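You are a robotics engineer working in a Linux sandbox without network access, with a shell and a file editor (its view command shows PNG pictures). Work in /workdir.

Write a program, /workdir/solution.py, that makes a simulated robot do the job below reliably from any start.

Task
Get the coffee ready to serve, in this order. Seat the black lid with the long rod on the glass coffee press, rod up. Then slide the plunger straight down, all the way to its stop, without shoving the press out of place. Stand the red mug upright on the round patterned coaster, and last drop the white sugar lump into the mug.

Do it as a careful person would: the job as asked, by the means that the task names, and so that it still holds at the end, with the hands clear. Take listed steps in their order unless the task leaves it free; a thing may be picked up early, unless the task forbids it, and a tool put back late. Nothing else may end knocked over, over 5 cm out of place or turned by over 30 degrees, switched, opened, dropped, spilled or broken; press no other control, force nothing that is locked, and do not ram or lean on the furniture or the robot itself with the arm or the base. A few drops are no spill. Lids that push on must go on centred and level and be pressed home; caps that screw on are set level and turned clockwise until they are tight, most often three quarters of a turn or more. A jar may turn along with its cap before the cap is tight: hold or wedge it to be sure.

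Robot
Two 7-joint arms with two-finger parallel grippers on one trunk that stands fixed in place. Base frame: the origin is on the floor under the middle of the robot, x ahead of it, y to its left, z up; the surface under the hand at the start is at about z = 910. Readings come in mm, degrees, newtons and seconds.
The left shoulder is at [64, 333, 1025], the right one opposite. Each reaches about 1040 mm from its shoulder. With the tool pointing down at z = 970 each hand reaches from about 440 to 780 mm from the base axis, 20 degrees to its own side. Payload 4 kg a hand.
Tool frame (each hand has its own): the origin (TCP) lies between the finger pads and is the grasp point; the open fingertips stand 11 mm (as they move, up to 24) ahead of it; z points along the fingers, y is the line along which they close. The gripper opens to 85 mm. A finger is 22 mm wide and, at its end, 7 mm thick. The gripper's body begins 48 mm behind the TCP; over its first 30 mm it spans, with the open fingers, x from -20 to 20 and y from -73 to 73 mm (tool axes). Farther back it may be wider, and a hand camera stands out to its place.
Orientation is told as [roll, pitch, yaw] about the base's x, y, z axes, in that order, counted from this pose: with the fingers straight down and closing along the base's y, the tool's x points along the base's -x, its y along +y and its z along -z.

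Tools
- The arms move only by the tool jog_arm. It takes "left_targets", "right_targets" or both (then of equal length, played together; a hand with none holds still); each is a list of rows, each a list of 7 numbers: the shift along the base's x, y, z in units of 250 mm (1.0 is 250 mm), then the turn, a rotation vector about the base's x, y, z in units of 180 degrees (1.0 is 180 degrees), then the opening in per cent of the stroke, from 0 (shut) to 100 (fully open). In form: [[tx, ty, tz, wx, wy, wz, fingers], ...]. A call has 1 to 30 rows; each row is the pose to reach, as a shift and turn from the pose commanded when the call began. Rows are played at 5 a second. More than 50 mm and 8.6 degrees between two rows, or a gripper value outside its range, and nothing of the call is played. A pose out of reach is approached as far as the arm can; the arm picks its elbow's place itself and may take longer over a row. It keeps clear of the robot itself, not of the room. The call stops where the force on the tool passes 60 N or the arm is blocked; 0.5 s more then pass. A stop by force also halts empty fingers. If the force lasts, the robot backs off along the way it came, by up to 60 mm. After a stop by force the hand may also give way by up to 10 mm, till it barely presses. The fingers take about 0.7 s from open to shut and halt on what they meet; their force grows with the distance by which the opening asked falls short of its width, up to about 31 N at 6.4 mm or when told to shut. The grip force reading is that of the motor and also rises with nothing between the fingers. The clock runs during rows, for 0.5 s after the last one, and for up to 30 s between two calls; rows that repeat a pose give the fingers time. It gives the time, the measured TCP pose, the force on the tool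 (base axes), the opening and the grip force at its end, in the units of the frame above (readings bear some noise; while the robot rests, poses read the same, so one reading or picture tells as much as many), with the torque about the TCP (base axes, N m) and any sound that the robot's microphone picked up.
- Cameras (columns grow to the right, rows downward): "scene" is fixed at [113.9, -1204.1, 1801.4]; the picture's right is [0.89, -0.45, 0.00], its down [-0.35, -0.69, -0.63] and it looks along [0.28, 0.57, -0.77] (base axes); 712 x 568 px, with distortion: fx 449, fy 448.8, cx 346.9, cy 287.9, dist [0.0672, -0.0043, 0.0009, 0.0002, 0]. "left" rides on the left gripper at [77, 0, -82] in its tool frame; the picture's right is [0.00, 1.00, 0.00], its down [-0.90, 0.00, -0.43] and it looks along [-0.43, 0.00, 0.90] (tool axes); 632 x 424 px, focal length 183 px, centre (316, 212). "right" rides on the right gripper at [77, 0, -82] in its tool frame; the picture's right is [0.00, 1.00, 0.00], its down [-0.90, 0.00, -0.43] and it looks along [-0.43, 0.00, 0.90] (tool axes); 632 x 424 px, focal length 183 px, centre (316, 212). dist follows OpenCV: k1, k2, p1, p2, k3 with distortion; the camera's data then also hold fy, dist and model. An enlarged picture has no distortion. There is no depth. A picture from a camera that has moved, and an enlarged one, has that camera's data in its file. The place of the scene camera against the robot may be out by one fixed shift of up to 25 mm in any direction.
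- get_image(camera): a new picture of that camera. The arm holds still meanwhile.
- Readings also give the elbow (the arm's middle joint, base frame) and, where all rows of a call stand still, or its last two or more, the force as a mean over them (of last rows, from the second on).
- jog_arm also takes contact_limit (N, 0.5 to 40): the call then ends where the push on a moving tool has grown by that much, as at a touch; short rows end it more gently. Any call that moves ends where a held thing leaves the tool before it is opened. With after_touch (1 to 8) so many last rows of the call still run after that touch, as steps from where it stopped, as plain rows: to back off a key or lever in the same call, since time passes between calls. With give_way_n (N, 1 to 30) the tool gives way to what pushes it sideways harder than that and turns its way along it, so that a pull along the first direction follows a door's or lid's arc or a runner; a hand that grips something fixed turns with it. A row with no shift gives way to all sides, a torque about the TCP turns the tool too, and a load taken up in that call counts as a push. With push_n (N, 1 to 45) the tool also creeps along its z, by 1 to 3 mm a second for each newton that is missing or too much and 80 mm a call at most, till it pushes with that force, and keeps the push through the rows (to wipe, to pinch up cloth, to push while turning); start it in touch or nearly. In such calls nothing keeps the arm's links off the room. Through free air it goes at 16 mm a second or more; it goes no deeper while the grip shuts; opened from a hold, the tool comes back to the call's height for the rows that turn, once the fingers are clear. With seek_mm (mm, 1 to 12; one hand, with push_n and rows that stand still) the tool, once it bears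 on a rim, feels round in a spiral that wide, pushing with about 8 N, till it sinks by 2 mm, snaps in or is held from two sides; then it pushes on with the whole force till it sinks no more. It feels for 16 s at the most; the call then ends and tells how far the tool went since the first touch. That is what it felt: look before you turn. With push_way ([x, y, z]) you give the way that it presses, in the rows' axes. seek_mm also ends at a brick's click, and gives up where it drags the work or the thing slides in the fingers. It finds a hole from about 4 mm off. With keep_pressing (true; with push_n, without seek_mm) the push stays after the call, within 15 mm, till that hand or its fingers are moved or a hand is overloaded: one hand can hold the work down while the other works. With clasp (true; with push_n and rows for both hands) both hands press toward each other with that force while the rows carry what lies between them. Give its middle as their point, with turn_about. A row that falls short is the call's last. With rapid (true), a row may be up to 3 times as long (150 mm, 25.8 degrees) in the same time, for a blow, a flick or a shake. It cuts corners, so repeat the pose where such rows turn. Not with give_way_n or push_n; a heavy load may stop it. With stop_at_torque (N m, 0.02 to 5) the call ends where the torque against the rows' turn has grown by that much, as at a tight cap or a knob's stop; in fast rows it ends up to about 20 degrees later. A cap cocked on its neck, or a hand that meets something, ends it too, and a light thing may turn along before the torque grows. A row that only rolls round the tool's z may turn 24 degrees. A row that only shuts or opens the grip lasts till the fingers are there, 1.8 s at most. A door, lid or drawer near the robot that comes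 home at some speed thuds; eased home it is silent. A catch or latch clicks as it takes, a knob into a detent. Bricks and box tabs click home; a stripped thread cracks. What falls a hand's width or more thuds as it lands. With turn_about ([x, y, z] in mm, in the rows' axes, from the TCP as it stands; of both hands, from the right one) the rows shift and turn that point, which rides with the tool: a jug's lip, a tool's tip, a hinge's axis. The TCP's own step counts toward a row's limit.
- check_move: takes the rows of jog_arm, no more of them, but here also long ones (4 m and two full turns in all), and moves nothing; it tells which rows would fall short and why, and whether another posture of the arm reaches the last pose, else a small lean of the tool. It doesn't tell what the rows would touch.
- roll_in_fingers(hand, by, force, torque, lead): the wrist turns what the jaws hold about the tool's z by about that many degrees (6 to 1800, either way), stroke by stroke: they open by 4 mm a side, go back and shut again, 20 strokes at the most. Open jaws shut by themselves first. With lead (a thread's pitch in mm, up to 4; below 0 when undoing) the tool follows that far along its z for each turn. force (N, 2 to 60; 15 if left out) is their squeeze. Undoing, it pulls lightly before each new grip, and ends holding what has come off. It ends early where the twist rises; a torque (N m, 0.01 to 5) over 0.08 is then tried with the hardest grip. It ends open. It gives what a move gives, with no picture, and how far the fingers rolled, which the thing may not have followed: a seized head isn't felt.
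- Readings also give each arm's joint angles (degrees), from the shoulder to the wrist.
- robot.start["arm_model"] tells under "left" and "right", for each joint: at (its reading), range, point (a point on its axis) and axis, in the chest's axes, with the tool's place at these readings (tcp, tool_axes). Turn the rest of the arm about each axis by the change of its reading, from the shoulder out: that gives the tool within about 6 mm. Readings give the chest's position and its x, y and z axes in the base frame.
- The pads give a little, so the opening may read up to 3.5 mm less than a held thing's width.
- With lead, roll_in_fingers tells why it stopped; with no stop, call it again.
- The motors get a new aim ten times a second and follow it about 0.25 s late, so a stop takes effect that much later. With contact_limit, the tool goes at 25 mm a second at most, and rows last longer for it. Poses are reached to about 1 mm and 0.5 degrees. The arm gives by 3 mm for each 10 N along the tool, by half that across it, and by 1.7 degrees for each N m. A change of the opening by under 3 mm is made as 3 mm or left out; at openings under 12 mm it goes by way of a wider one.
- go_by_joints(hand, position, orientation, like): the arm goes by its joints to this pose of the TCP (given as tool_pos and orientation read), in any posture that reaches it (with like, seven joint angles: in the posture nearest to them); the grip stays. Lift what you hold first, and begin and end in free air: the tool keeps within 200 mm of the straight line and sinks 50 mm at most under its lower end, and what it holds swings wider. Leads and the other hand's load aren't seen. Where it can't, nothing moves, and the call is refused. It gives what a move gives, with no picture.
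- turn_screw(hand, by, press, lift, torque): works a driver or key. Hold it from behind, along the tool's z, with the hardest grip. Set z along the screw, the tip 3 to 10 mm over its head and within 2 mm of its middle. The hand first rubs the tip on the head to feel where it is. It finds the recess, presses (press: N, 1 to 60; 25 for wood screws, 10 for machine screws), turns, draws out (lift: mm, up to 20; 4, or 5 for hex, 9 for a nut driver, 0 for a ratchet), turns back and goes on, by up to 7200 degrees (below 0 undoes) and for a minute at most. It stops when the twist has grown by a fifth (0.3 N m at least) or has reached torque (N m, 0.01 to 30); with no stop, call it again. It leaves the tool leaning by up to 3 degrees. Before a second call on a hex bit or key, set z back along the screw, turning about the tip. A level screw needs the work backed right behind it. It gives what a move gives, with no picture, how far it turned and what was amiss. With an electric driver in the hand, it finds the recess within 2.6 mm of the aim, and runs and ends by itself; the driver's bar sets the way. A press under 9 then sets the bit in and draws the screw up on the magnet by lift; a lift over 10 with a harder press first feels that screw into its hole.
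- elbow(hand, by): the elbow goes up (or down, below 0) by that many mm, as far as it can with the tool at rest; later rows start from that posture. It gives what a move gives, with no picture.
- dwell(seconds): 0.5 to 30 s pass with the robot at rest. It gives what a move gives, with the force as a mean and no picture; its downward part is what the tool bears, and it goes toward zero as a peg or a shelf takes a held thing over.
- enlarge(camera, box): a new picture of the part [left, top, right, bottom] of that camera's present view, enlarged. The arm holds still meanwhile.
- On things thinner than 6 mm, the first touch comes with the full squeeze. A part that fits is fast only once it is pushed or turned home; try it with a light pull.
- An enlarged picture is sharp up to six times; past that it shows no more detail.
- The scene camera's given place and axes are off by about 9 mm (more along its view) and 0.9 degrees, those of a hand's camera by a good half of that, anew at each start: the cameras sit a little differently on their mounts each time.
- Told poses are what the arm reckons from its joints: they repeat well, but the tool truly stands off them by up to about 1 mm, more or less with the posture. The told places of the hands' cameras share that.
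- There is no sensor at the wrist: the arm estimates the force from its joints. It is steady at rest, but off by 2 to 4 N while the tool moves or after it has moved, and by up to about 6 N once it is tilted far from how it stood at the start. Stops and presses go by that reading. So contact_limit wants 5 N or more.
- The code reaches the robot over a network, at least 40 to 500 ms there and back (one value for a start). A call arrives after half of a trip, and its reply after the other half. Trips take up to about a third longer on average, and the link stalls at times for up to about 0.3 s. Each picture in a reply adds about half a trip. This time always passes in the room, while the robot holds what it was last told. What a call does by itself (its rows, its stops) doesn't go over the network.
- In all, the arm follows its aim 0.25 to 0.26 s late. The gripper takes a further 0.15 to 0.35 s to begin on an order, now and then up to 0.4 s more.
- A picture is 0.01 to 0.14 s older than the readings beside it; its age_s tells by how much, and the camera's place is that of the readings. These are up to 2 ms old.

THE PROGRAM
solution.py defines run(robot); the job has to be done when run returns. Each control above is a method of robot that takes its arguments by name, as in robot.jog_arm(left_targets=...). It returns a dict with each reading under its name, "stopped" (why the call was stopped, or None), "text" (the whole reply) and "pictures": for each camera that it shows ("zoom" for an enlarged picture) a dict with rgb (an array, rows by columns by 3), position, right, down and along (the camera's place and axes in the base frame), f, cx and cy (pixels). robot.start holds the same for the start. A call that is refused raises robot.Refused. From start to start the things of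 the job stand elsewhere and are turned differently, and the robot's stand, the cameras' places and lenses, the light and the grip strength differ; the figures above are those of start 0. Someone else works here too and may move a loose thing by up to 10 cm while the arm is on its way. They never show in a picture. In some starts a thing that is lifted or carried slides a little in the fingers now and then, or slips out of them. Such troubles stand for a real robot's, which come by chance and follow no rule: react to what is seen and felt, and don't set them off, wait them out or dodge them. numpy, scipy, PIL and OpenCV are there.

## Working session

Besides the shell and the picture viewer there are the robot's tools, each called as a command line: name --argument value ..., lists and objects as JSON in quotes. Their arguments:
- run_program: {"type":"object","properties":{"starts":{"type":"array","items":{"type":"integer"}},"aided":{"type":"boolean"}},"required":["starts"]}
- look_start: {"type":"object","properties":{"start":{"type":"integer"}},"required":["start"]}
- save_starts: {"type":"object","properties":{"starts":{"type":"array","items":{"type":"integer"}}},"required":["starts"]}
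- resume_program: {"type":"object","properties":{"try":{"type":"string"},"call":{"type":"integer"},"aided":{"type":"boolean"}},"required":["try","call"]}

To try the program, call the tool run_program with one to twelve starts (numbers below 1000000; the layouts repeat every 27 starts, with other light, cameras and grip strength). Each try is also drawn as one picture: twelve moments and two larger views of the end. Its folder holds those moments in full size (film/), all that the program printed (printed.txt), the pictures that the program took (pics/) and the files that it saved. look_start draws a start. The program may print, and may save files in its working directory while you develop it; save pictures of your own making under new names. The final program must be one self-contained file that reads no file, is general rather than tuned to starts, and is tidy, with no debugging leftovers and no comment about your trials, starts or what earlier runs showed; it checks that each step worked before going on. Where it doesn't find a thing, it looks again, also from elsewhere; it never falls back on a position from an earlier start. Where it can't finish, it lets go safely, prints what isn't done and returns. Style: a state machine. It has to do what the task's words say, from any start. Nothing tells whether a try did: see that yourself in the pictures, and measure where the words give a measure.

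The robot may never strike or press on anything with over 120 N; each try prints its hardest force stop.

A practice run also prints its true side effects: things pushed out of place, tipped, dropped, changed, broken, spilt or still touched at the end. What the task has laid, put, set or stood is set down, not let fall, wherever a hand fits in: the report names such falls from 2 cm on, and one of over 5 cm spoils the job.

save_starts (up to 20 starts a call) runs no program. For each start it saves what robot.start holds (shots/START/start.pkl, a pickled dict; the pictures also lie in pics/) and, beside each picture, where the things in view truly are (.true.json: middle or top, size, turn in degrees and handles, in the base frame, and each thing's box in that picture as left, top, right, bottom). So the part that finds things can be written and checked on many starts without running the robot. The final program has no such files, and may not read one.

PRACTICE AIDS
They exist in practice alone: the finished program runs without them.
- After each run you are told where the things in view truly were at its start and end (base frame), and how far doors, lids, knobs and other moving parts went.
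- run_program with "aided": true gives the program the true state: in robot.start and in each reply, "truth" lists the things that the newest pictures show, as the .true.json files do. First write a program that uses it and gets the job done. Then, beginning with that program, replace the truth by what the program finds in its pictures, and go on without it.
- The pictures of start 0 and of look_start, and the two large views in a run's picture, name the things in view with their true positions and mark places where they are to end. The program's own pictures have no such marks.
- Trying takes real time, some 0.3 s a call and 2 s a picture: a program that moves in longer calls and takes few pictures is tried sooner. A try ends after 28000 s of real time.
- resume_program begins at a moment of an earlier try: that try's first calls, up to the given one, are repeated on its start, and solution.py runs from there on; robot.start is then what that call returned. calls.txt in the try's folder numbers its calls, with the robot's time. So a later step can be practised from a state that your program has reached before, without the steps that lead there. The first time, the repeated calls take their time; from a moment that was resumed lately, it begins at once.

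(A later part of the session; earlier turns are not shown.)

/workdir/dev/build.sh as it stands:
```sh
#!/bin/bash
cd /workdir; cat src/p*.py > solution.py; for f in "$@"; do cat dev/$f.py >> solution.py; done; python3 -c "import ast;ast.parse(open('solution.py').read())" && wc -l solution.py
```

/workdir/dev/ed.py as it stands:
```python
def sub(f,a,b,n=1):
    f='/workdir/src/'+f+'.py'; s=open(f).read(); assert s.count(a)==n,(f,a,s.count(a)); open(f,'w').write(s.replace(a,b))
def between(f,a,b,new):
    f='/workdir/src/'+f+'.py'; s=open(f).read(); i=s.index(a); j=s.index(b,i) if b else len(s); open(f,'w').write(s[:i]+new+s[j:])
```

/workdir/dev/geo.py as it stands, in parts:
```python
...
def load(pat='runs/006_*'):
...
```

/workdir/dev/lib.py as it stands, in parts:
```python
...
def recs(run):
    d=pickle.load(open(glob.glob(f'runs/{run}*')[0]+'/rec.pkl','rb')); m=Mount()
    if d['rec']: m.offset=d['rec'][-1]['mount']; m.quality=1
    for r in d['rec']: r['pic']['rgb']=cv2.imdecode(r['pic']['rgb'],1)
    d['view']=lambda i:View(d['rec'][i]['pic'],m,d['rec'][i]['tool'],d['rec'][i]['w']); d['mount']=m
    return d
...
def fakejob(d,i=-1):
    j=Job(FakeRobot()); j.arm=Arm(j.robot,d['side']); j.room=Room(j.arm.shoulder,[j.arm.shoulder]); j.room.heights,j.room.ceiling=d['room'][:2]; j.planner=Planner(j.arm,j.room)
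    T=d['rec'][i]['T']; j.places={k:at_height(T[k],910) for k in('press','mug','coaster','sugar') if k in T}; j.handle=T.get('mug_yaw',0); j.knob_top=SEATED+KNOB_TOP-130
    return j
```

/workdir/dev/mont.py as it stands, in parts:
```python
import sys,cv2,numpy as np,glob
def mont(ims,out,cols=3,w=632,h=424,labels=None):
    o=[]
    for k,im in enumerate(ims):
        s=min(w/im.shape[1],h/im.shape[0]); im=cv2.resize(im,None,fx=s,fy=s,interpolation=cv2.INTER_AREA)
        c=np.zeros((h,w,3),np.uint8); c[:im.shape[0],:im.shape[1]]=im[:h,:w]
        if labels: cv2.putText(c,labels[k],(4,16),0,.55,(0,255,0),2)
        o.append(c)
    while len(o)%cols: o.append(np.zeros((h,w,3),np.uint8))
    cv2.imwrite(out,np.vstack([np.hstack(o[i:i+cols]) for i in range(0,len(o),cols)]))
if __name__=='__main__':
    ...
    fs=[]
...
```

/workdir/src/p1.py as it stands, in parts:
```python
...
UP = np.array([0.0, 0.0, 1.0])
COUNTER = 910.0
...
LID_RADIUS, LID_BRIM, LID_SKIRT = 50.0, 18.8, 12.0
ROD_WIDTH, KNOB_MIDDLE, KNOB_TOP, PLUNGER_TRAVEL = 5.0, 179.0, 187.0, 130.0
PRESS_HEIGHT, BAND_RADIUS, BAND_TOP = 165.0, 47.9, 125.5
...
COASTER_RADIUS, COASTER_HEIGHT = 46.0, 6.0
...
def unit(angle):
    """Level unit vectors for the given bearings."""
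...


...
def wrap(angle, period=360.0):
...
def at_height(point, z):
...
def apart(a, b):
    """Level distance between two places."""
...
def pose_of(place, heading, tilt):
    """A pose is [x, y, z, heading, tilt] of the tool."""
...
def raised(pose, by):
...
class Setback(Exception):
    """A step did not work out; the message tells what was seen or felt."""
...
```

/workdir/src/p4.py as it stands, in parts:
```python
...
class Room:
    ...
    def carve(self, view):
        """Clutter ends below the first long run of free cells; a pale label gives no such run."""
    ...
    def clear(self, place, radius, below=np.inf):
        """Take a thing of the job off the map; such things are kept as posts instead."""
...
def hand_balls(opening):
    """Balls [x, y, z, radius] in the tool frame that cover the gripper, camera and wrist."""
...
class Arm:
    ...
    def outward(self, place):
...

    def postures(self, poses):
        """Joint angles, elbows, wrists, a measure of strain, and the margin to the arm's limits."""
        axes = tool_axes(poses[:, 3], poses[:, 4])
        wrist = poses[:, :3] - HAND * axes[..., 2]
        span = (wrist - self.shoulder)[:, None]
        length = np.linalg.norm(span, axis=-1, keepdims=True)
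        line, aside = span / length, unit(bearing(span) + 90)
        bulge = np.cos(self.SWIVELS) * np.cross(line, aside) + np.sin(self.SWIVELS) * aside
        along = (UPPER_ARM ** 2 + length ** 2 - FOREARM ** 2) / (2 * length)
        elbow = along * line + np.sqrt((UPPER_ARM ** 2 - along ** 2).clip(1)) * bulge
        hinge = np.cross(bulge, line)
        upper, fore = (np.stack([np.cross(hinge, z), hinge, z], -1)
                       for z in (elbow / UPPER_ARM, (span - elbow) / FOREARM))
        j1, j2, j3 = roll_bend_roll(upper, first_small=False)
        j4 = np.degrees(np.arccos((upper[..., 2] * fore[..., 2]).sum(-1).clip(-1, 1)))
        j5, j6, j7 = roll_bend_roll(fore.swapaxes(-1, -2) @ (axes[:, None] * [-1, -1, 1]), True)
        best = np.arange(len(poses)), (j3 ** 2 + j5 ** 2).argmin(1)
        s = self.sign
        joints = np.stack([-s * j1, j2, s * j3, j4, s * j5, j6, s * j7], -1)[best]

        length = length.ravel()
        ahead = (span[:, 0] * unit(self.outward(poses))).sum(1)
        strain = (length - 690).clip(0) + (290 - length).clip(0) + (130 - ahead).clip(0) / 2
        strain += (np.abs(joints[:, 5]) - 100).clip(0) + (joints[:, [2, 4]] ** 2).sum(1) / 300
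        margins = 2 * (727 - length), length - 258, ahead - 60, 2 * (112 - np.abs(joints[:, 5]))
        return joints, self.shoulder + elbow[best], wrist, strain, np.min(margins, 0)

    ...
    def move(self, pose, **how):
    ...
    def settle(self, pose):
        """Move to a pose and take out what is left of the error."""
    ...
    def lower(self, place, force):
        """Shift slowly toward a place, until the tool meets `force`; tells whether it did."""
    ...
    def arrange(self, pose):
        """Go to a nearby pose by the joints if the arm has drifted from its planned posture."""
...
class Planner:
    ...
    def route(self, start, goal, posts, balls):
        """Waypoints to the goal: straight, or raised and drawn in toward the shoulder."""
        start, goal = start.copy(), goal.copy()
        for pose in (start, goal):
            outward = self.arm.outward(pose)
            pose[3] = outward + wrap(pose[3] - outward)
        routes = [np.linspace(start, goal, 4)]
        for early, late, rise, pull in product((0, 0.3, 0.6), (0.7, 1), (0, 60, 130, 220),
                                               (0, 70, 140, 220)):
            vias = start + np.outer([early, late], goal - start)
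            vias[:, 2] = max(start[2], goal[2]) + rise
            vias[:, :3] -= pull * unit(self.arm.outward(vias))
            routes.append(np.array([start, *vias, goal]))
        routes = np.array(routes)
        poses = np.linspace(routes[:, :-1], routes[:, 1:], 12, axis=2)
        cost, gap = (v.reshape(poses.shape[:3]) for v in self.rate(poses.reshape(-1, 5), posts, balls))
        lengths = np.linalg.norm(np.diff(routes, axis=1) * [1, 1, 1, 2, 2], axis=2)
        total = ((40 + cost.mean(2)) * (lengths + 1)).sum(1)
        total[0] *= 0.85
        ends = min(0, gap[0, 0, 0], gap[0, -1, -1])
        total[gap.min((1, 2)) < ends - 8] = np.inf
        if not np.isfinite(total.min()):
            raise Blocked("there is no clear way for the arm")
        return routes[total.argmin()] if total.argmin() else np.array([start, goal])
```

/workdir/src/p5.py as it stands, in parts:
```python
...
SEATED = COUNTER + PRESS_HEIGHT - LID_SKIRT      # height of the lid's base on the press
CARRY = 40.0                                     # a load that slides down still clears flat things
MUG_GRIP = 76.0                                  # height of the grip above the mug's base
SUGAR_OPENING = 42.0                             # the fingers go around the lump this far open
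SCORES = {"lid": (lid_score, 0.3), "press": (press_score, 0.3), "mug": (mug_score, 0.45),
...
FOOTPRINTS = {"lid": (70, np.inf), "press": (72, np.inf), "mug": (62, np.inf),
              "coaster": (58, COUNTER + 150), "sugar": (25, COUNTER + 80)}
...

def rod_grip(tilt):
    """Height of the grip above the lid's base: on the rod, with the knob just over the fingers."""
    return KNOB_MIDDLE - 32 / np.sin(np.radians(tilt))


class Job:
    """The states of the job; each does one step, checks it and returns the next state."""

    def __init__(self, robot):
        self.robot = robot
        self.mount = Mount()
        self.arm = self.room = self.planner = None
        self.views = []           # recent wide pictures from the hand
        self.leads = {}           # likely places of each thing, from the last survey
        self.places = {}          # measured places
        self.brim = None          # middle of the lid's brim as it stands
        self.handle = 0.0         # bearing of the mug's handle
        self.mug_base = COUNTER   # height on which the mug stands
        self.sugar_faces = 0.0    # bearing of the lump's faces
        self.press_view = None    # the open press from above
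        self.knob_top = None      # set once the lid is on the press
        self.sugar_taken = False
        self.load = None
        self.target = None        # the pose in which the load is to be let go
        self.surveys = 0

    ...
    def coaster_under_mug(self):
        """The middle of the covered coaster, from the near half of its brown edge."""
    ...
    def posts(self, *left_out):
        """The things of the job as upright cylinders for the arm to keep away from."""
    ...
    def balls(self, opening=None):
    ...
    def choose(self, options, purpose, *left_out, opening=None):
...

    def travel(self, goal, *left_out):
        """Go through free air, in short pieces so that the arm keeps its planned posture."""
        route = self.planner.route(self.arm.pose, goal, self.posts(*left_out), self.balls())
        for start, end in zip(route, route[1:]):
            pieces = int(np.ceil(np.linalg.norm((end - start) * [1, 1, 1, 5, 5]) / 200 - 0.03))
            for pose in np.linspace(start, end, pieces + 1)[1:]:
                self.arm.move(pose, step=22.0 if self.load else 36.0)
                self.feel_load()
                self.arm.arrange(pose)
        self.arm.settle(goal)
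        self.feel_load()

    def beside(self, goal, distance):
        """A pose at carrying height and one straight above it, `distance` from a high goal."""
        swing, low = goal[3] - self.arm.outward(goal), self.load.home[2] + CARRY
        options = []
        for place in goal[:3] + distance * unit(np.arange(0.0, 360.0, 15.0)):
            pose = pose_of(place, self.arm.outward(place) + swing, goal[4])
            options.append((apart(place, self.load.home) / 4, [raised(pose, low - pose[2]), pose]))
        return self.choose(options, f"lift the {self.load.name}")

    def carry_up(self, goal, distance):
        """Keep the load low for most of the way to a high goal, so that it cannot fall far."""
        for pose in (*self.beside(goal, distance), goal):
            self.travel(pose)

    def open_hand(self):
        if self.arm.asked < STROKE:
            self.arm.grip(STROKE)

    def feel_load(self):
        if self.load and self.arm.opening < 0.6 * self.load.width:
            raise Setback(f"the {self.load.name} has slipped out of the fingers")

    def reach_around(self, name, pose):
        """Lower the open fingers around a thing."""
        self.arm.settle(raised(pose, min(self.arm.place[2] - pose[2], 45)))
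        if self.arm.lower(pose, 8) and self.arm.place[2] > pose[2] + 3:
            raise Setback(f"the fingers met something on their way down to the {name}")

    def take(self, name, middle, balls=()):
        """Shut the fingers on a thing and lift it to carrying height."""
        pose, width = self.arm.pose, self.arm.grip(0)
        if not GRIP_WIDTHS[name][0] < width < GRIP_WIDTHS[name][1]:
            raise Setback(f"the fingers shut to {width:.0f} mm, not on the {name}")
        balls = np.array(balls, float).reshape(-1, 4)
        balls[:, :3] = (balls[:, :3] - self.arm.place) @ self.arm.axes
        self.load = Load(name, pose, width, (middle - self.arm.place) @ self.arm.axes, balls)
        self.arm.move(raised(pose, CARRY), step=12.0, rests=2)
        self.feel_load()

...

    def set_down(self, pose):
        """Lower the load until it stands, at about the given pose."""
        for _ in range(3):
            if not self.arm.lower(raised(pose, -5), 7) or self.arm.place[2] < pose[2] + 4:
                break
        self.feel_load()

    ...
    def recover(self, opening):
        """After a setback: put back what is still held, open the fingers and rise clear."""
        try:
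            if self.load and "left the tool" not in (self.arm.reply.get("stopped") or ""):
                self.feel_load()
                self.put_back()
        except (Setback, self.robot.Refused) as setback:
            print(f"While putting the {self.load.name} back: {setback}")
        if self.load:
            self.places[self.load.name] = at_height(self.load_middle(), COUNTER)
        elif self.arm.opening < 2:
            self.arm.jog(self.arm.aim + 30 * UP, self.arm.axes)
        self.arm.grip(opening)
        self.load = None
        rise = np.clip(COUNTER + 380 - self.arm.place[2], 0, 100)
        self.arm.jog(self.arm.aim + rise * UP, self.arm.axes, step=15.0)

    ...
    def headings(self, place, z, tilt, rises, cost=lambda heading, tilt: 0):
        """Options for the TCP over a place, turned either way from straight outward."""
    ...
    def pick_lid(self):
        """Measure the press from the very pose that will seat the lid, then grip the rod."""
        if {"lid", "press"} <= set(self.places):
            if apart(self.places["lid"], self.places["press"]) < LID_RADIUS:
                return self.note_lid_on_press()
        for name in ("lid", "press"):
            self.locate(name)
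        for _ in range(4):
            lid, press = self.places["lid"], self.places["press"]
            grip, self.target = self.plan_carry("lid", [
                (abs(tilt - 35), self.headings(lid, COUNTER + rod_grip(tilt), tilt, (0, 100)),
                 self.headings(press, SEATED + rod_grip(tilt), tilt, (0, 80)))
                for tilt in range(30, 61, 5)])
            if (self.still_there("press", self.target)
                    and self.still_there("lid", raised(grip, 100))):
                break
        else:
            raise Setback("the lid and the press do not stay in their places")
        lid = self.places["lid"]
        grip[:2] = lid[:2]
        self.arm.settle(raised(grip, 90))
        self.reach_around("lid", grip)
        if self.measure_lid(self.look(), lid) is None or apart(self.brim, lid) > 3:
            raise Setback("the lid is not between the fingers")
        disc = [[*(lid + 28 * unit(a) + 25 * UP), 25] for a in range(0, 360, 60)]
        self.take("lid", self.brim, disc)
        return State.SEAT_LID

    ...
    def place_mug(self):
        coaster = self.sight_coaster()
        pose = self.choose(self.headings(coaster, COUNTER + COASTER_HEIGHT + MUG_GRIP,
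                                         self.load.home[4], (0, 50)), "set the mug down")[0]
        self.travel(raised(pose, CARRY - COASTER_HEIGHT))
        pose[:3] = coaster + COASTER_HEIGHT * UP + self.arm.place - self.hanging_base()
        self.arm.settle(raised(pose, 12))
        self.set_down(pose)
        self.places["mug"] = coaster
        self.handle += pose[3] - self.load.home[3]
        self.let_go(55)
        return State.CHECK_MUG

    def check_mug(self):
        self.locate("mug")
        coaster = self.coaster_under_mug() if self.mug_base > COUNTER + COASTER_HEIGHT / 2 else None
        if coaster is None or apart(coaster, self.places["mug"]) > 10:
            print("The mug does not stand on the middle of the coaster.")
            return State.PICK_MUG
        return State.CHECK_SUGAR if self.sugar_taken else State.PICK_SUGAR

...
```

View /workdir/view/a.png

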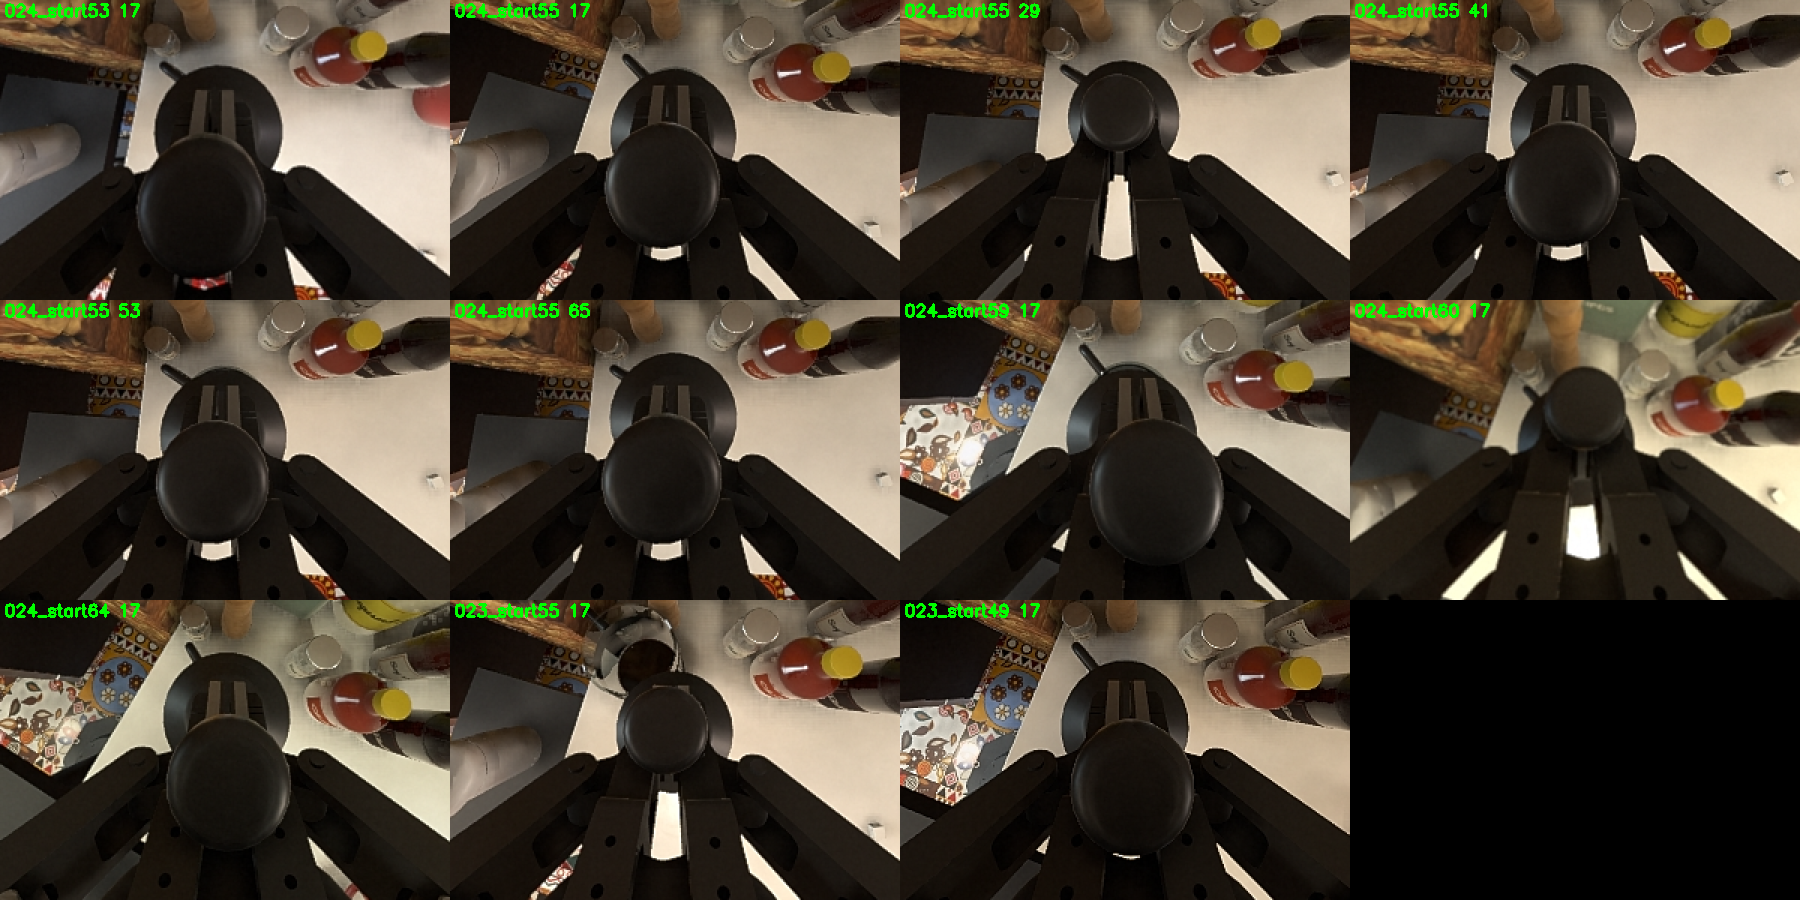

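```bash
cd /workdir
python - <<'E'
exec(open('dev/ed.py').read())
between('p5','def rod_grip(tilt):','class Job:','')
sub('p5','''MUG_GRIP = 76.0                                  # height of the grip above the mug's base
''','''ROD_GRIP, MUG_GRIP = 113.0, 76.0                 # heights of the grips above the things' bases
''')
sub('p5','''                (abs(tilt - 35), self.headings(lid, COUNTER + rod_grip(tilt), tilt, (0, 100)),
                 self.headings(press, SEATED + rod_grip(tilt), tilt, (0, 80)))
                for tilt in range(30, 61, 5)])''','''                (4 * abs(tilt - 35), self.headings(lid, COUNTER + ROD_GRIP, tilt, (0, 100)),
                 self.headings(press, SEATED + ROD_GRIP, tilt, (0, 80)))
                for tilt in (32, 35, 38)])''')
sub('p1',"ROD_WIDTH, KNOB_MIDDLE, KNOB_TOP, PLUNGER_TRAVEL = 5.0, 179.0, 187.0, 130.0","ROD_WIDTH, KNOB_TOP, PLUNGER_TRAVEL = 5.0, 187.0, 130.0")
sub('p5','''        self.target = None        # the pose in which the load is to be let go
''','''        self.trail = []           # the poses through which the load has been carried
        self.target = None        # the pose in which the load is to be let go
''')
between('p5','    def travel(self, goal','    def beside(','''    def follow(self, waypoints):
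        """Go through free air, in short pieces so that the arm keeps its planned posture."""
        for end in waypoints:
            leg = end - self.arm.pose
            leg[3] = self.arm.swing(end) - self.arm.swing(self.arm.pose) + wrap(
                self.arm.outward(end) - self.arm.outward(self.arm.place))
            pieces = int(np.ceil(np.linalg.norm(leg * [1, 1, 1, 5, 5]) / 200 - 0.03))
            for pose in np.linspace(end - leg, end, pieces + 1)[1:]:
                self.arm.move(pose, step=22.0 if self.load else 36.0)
                self.feel_load()
                self.arm.arrange(pose)
            self.trail.append(end)

    def travel(self, goal):
        self.follow(self.planner.route(self.arm.pose, goal, self.posts(), self.balls()))
        self.arm.settle(goal)
        self.feel_load()

''')
between('p5','    def beside(','    def open_hand','''    def carry_up(self, goal, distance):
        """Keep the load low until `distance` from a high goal, so that it cannot fall far."""
        low, options = self.load.home[2] + CARRY, []
        for place in goal[:3] + distance * unit(np.arange(0.0, 360.0, 15.0)):
            pose = pose_of(place, self.arm.outward(place) + self.arm.swing(goal), goal[4])
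            options.append((apart(place, self.load.home) / 4, [raised(pose, low - pose[2]), pose]))
        for pose in (*self.choose(options, f"lift the {self.load.name}"), goal):
            self.travel(pose)

''')
between('p5','    def feel_load','    def reach_around','''    def holds_load(self):
        lost = "left the tool" in (self.arm.reply.get("stopped") or "")
        return bool(self.load) and self.arm.opening > 0.6 * self.load.width and not lost

    def feel_load(self):
        if self.load and not self.holds_load():
            raise Setback(f"the {self.load.name} has slipped out of the fingers")

''')
sub('p5','''        self.arm.move(raised(pose, CARRY), step=12.0, rests=2)
''','''        self.trail = [raised(pose, CARRY)]
        self.arm.move(self.trail[0], step=12.0, rests=2)
''')
between('p5','    def set_down','        if self.load:\n            self.places[self.load.name]','''    def set_down(self, place):
        """Lower the load until it stands, with the TCP at about the given place."""
        for _ in range(3):
            if not self.arm.lower(place - 5 * UP, 7) or self.arm.place[2] < place[2] + 4:
                break

    def recover(self, opening):
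        """After a setback: take back what is still held, set it down, let go and rise clear."""
        if self.holds_load():
            with suppress(Setback, self.robot.Refused):
                self.follow(self.trail[::-1])
        if self.holds_load():
            self.set_down(at_height(self.arm.place, self.load.home[2]))
''')
sub('p5','''        self.set_down(pose)
''','''        self.set_down(pose[:3])
''')
sub('p5','''        coaster = self.coaster_under_mug() if self.mug_base > COUNTER + COASTER_HEIGHT / 2 else None
''','''        coaster = self.coaster_under_mug()
''')
sub('p4','''    def postures(self''','''    def swing(self, pose):
        """How far the fingers are turned aside from pointing straight away from the shoulder."""
        return wrap(pose[3] - self.outward(pose))

    def postures(self''')
sub('p4','''            outward = self.arm.outward(pose)
            pose[3] = outward + wrap(pose[3] - outward)
''','''            pose[3] = self.arm.outward(pose) + self.arm.swing(pose)
''')
sub('p4',"return routes[total.argmin()] if total.argmin() else np.array([start, goal])","return routes[total.argmin(), 1:] if total.argmin() else [goal]")
sub('p5','''            leg = end - self.arm.pose
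            leg[3] = self.arm.swing(end) - self.arm.swing(self.arm.pose) + wrap(
                self.arm.outward(end) - self.arm.outward(self.arm.place))
            pieces = int(np.ceil(np.linalg.norm(leg * [1, 1, 1, 5, 5]) / 200 - 0.03))
            for pose in np.linspace(end - leg, end, pieces + 1)[1:]:
''','''            start, end = self.arm.unwound(self.arm.pose), self.arm.unwound(end)
            pieces = int(np.ceil(np.linalg.norm((end - start) * [1, 1, 1, 5, 5]) / 200 - 0.03))
            for pose in np.linspace(start, end, pieces + 1)[1:]:
''')
sub('p4','''    def postures(self''','''    def unwound(self, pose):
        """The same pose, its heading given so that turning to it never winds the wrist up."""
        return pose_of(pose[:3], self.outward(pose) + self.swing(pose), pose[4])

    def postures(self''')
between('p4',"        start, goal = start.copy(), goal.copy()","        routes = [np.linspace","        start, goal = self.arm.unwound(start), self.arm.unwound(goal)\n")
E
grep -n "self.travel(.*,.*\"" src/p5.py; dev/build.sh harness; python -c "import solution"
python - <<'E'
exec(open('dev/lib.py').read())
import os
for r in sorted(glob.glob('runs/02[2-4]_*')):
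    d=recs(os.path.basename(r)); sh=np.array([64,333 if d['side']=='left' else -333,1025.])
    j=fakejob(d,9); j.knob_top=None; T=d['rec'][9]['T']; j.places['lid']=at_height(T['lid'],910)
    j.room.heights[:]=np.inf
    for i,x in enumerate(d['rec'][:10]):
        if x['pic']['f']<200: j.room.carve(d['view'](i))
    for n in('lid','press'): j.room.clear(j.places[n],*FOOTPRINTS[n])
    o=[]
    for tilt in(32,35,38,45):
        a,g=j.planner.choose(j.headings(j.places['lid'],910+ROD_GRIP,tilt,(0,100)),j.posts('lid'),hand_balls(85))
        b,t=j.planner.choose(j.headings(j.places['press'],SEATED+ROD_GRIP,tilt,(0,80)),j.posts('lid'),hand_balls(85))
        o.append(f'{a:.0f}/{b:.0f}')
    print(r[5:],*o)
E
```

```text
109:        self.travel(self.choose(options, "look from")[0])
598:            self.travel(self.choose(options, "see the coaster from")[0])
1529 solution.py
022_start13 0/12 0/10 0/9 0/9
022_start14 6/52 7/49 8/47 10/47
022_start18 0/33 0/32 0/31 0/32
022_start19 0/34 0/32 0/31 0/32
022_start20 8/35 11/34 13/34 15/35
022_start24 1/82 1/72 1/76 2/71
023_start43 0/12 0/10 0/9 0/9
023_start48 6/11 4/8 4/7 4/8
023_start49 0/12 0/10 0/8 0/8
023_start50 0/33 0/32 0/31 1/32
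023_start53 16/33 15/31 16/31 18/32
023_start54 0/11 0/8 0/7 0/7
023_start55 0/22 0/22 0/23 5/25
023_start56 0/12 3/10 9/8 15/9
024_start49 0/12 0/10 0/8 0/9
024_start53 18/33 17/31 17/31 18/32
024_start55 0/22 0/22 0/23 5/25
024_start56 0/11 3/9 9/7 15/7
024_start57 0/34 0/32 0/31 0/32
024_start59 3/11 2/8 2/7 3/7
024_start60 14/47 15/40 16/36 3/33
024_start64 8/12 11/10 13/8 15/8
```

```bash
cd /workdir && wc -l src/*.py && cat dev/build.sh && ls runs | tail -12
```

```text
   92 src/p1.py
  181 src/p2.py
  191 src/p3.py
  290 src/p4.py
  721 src/p5.py
 1475 total
#!/bin/bash
cd /workdir; cat src/p*.py > solution.py; for f in "$@"; do cat dev/$f.py >> solution.py; done; python3 -c "import ast;ast.parse(open('solution.py').read())" && wc -l solution.py
023_start53
023_start54
023_start55
023_start56
024_start49
024_start53
024_start55
024_start56
024_start57
024_start59
024_start60
024_start64
```

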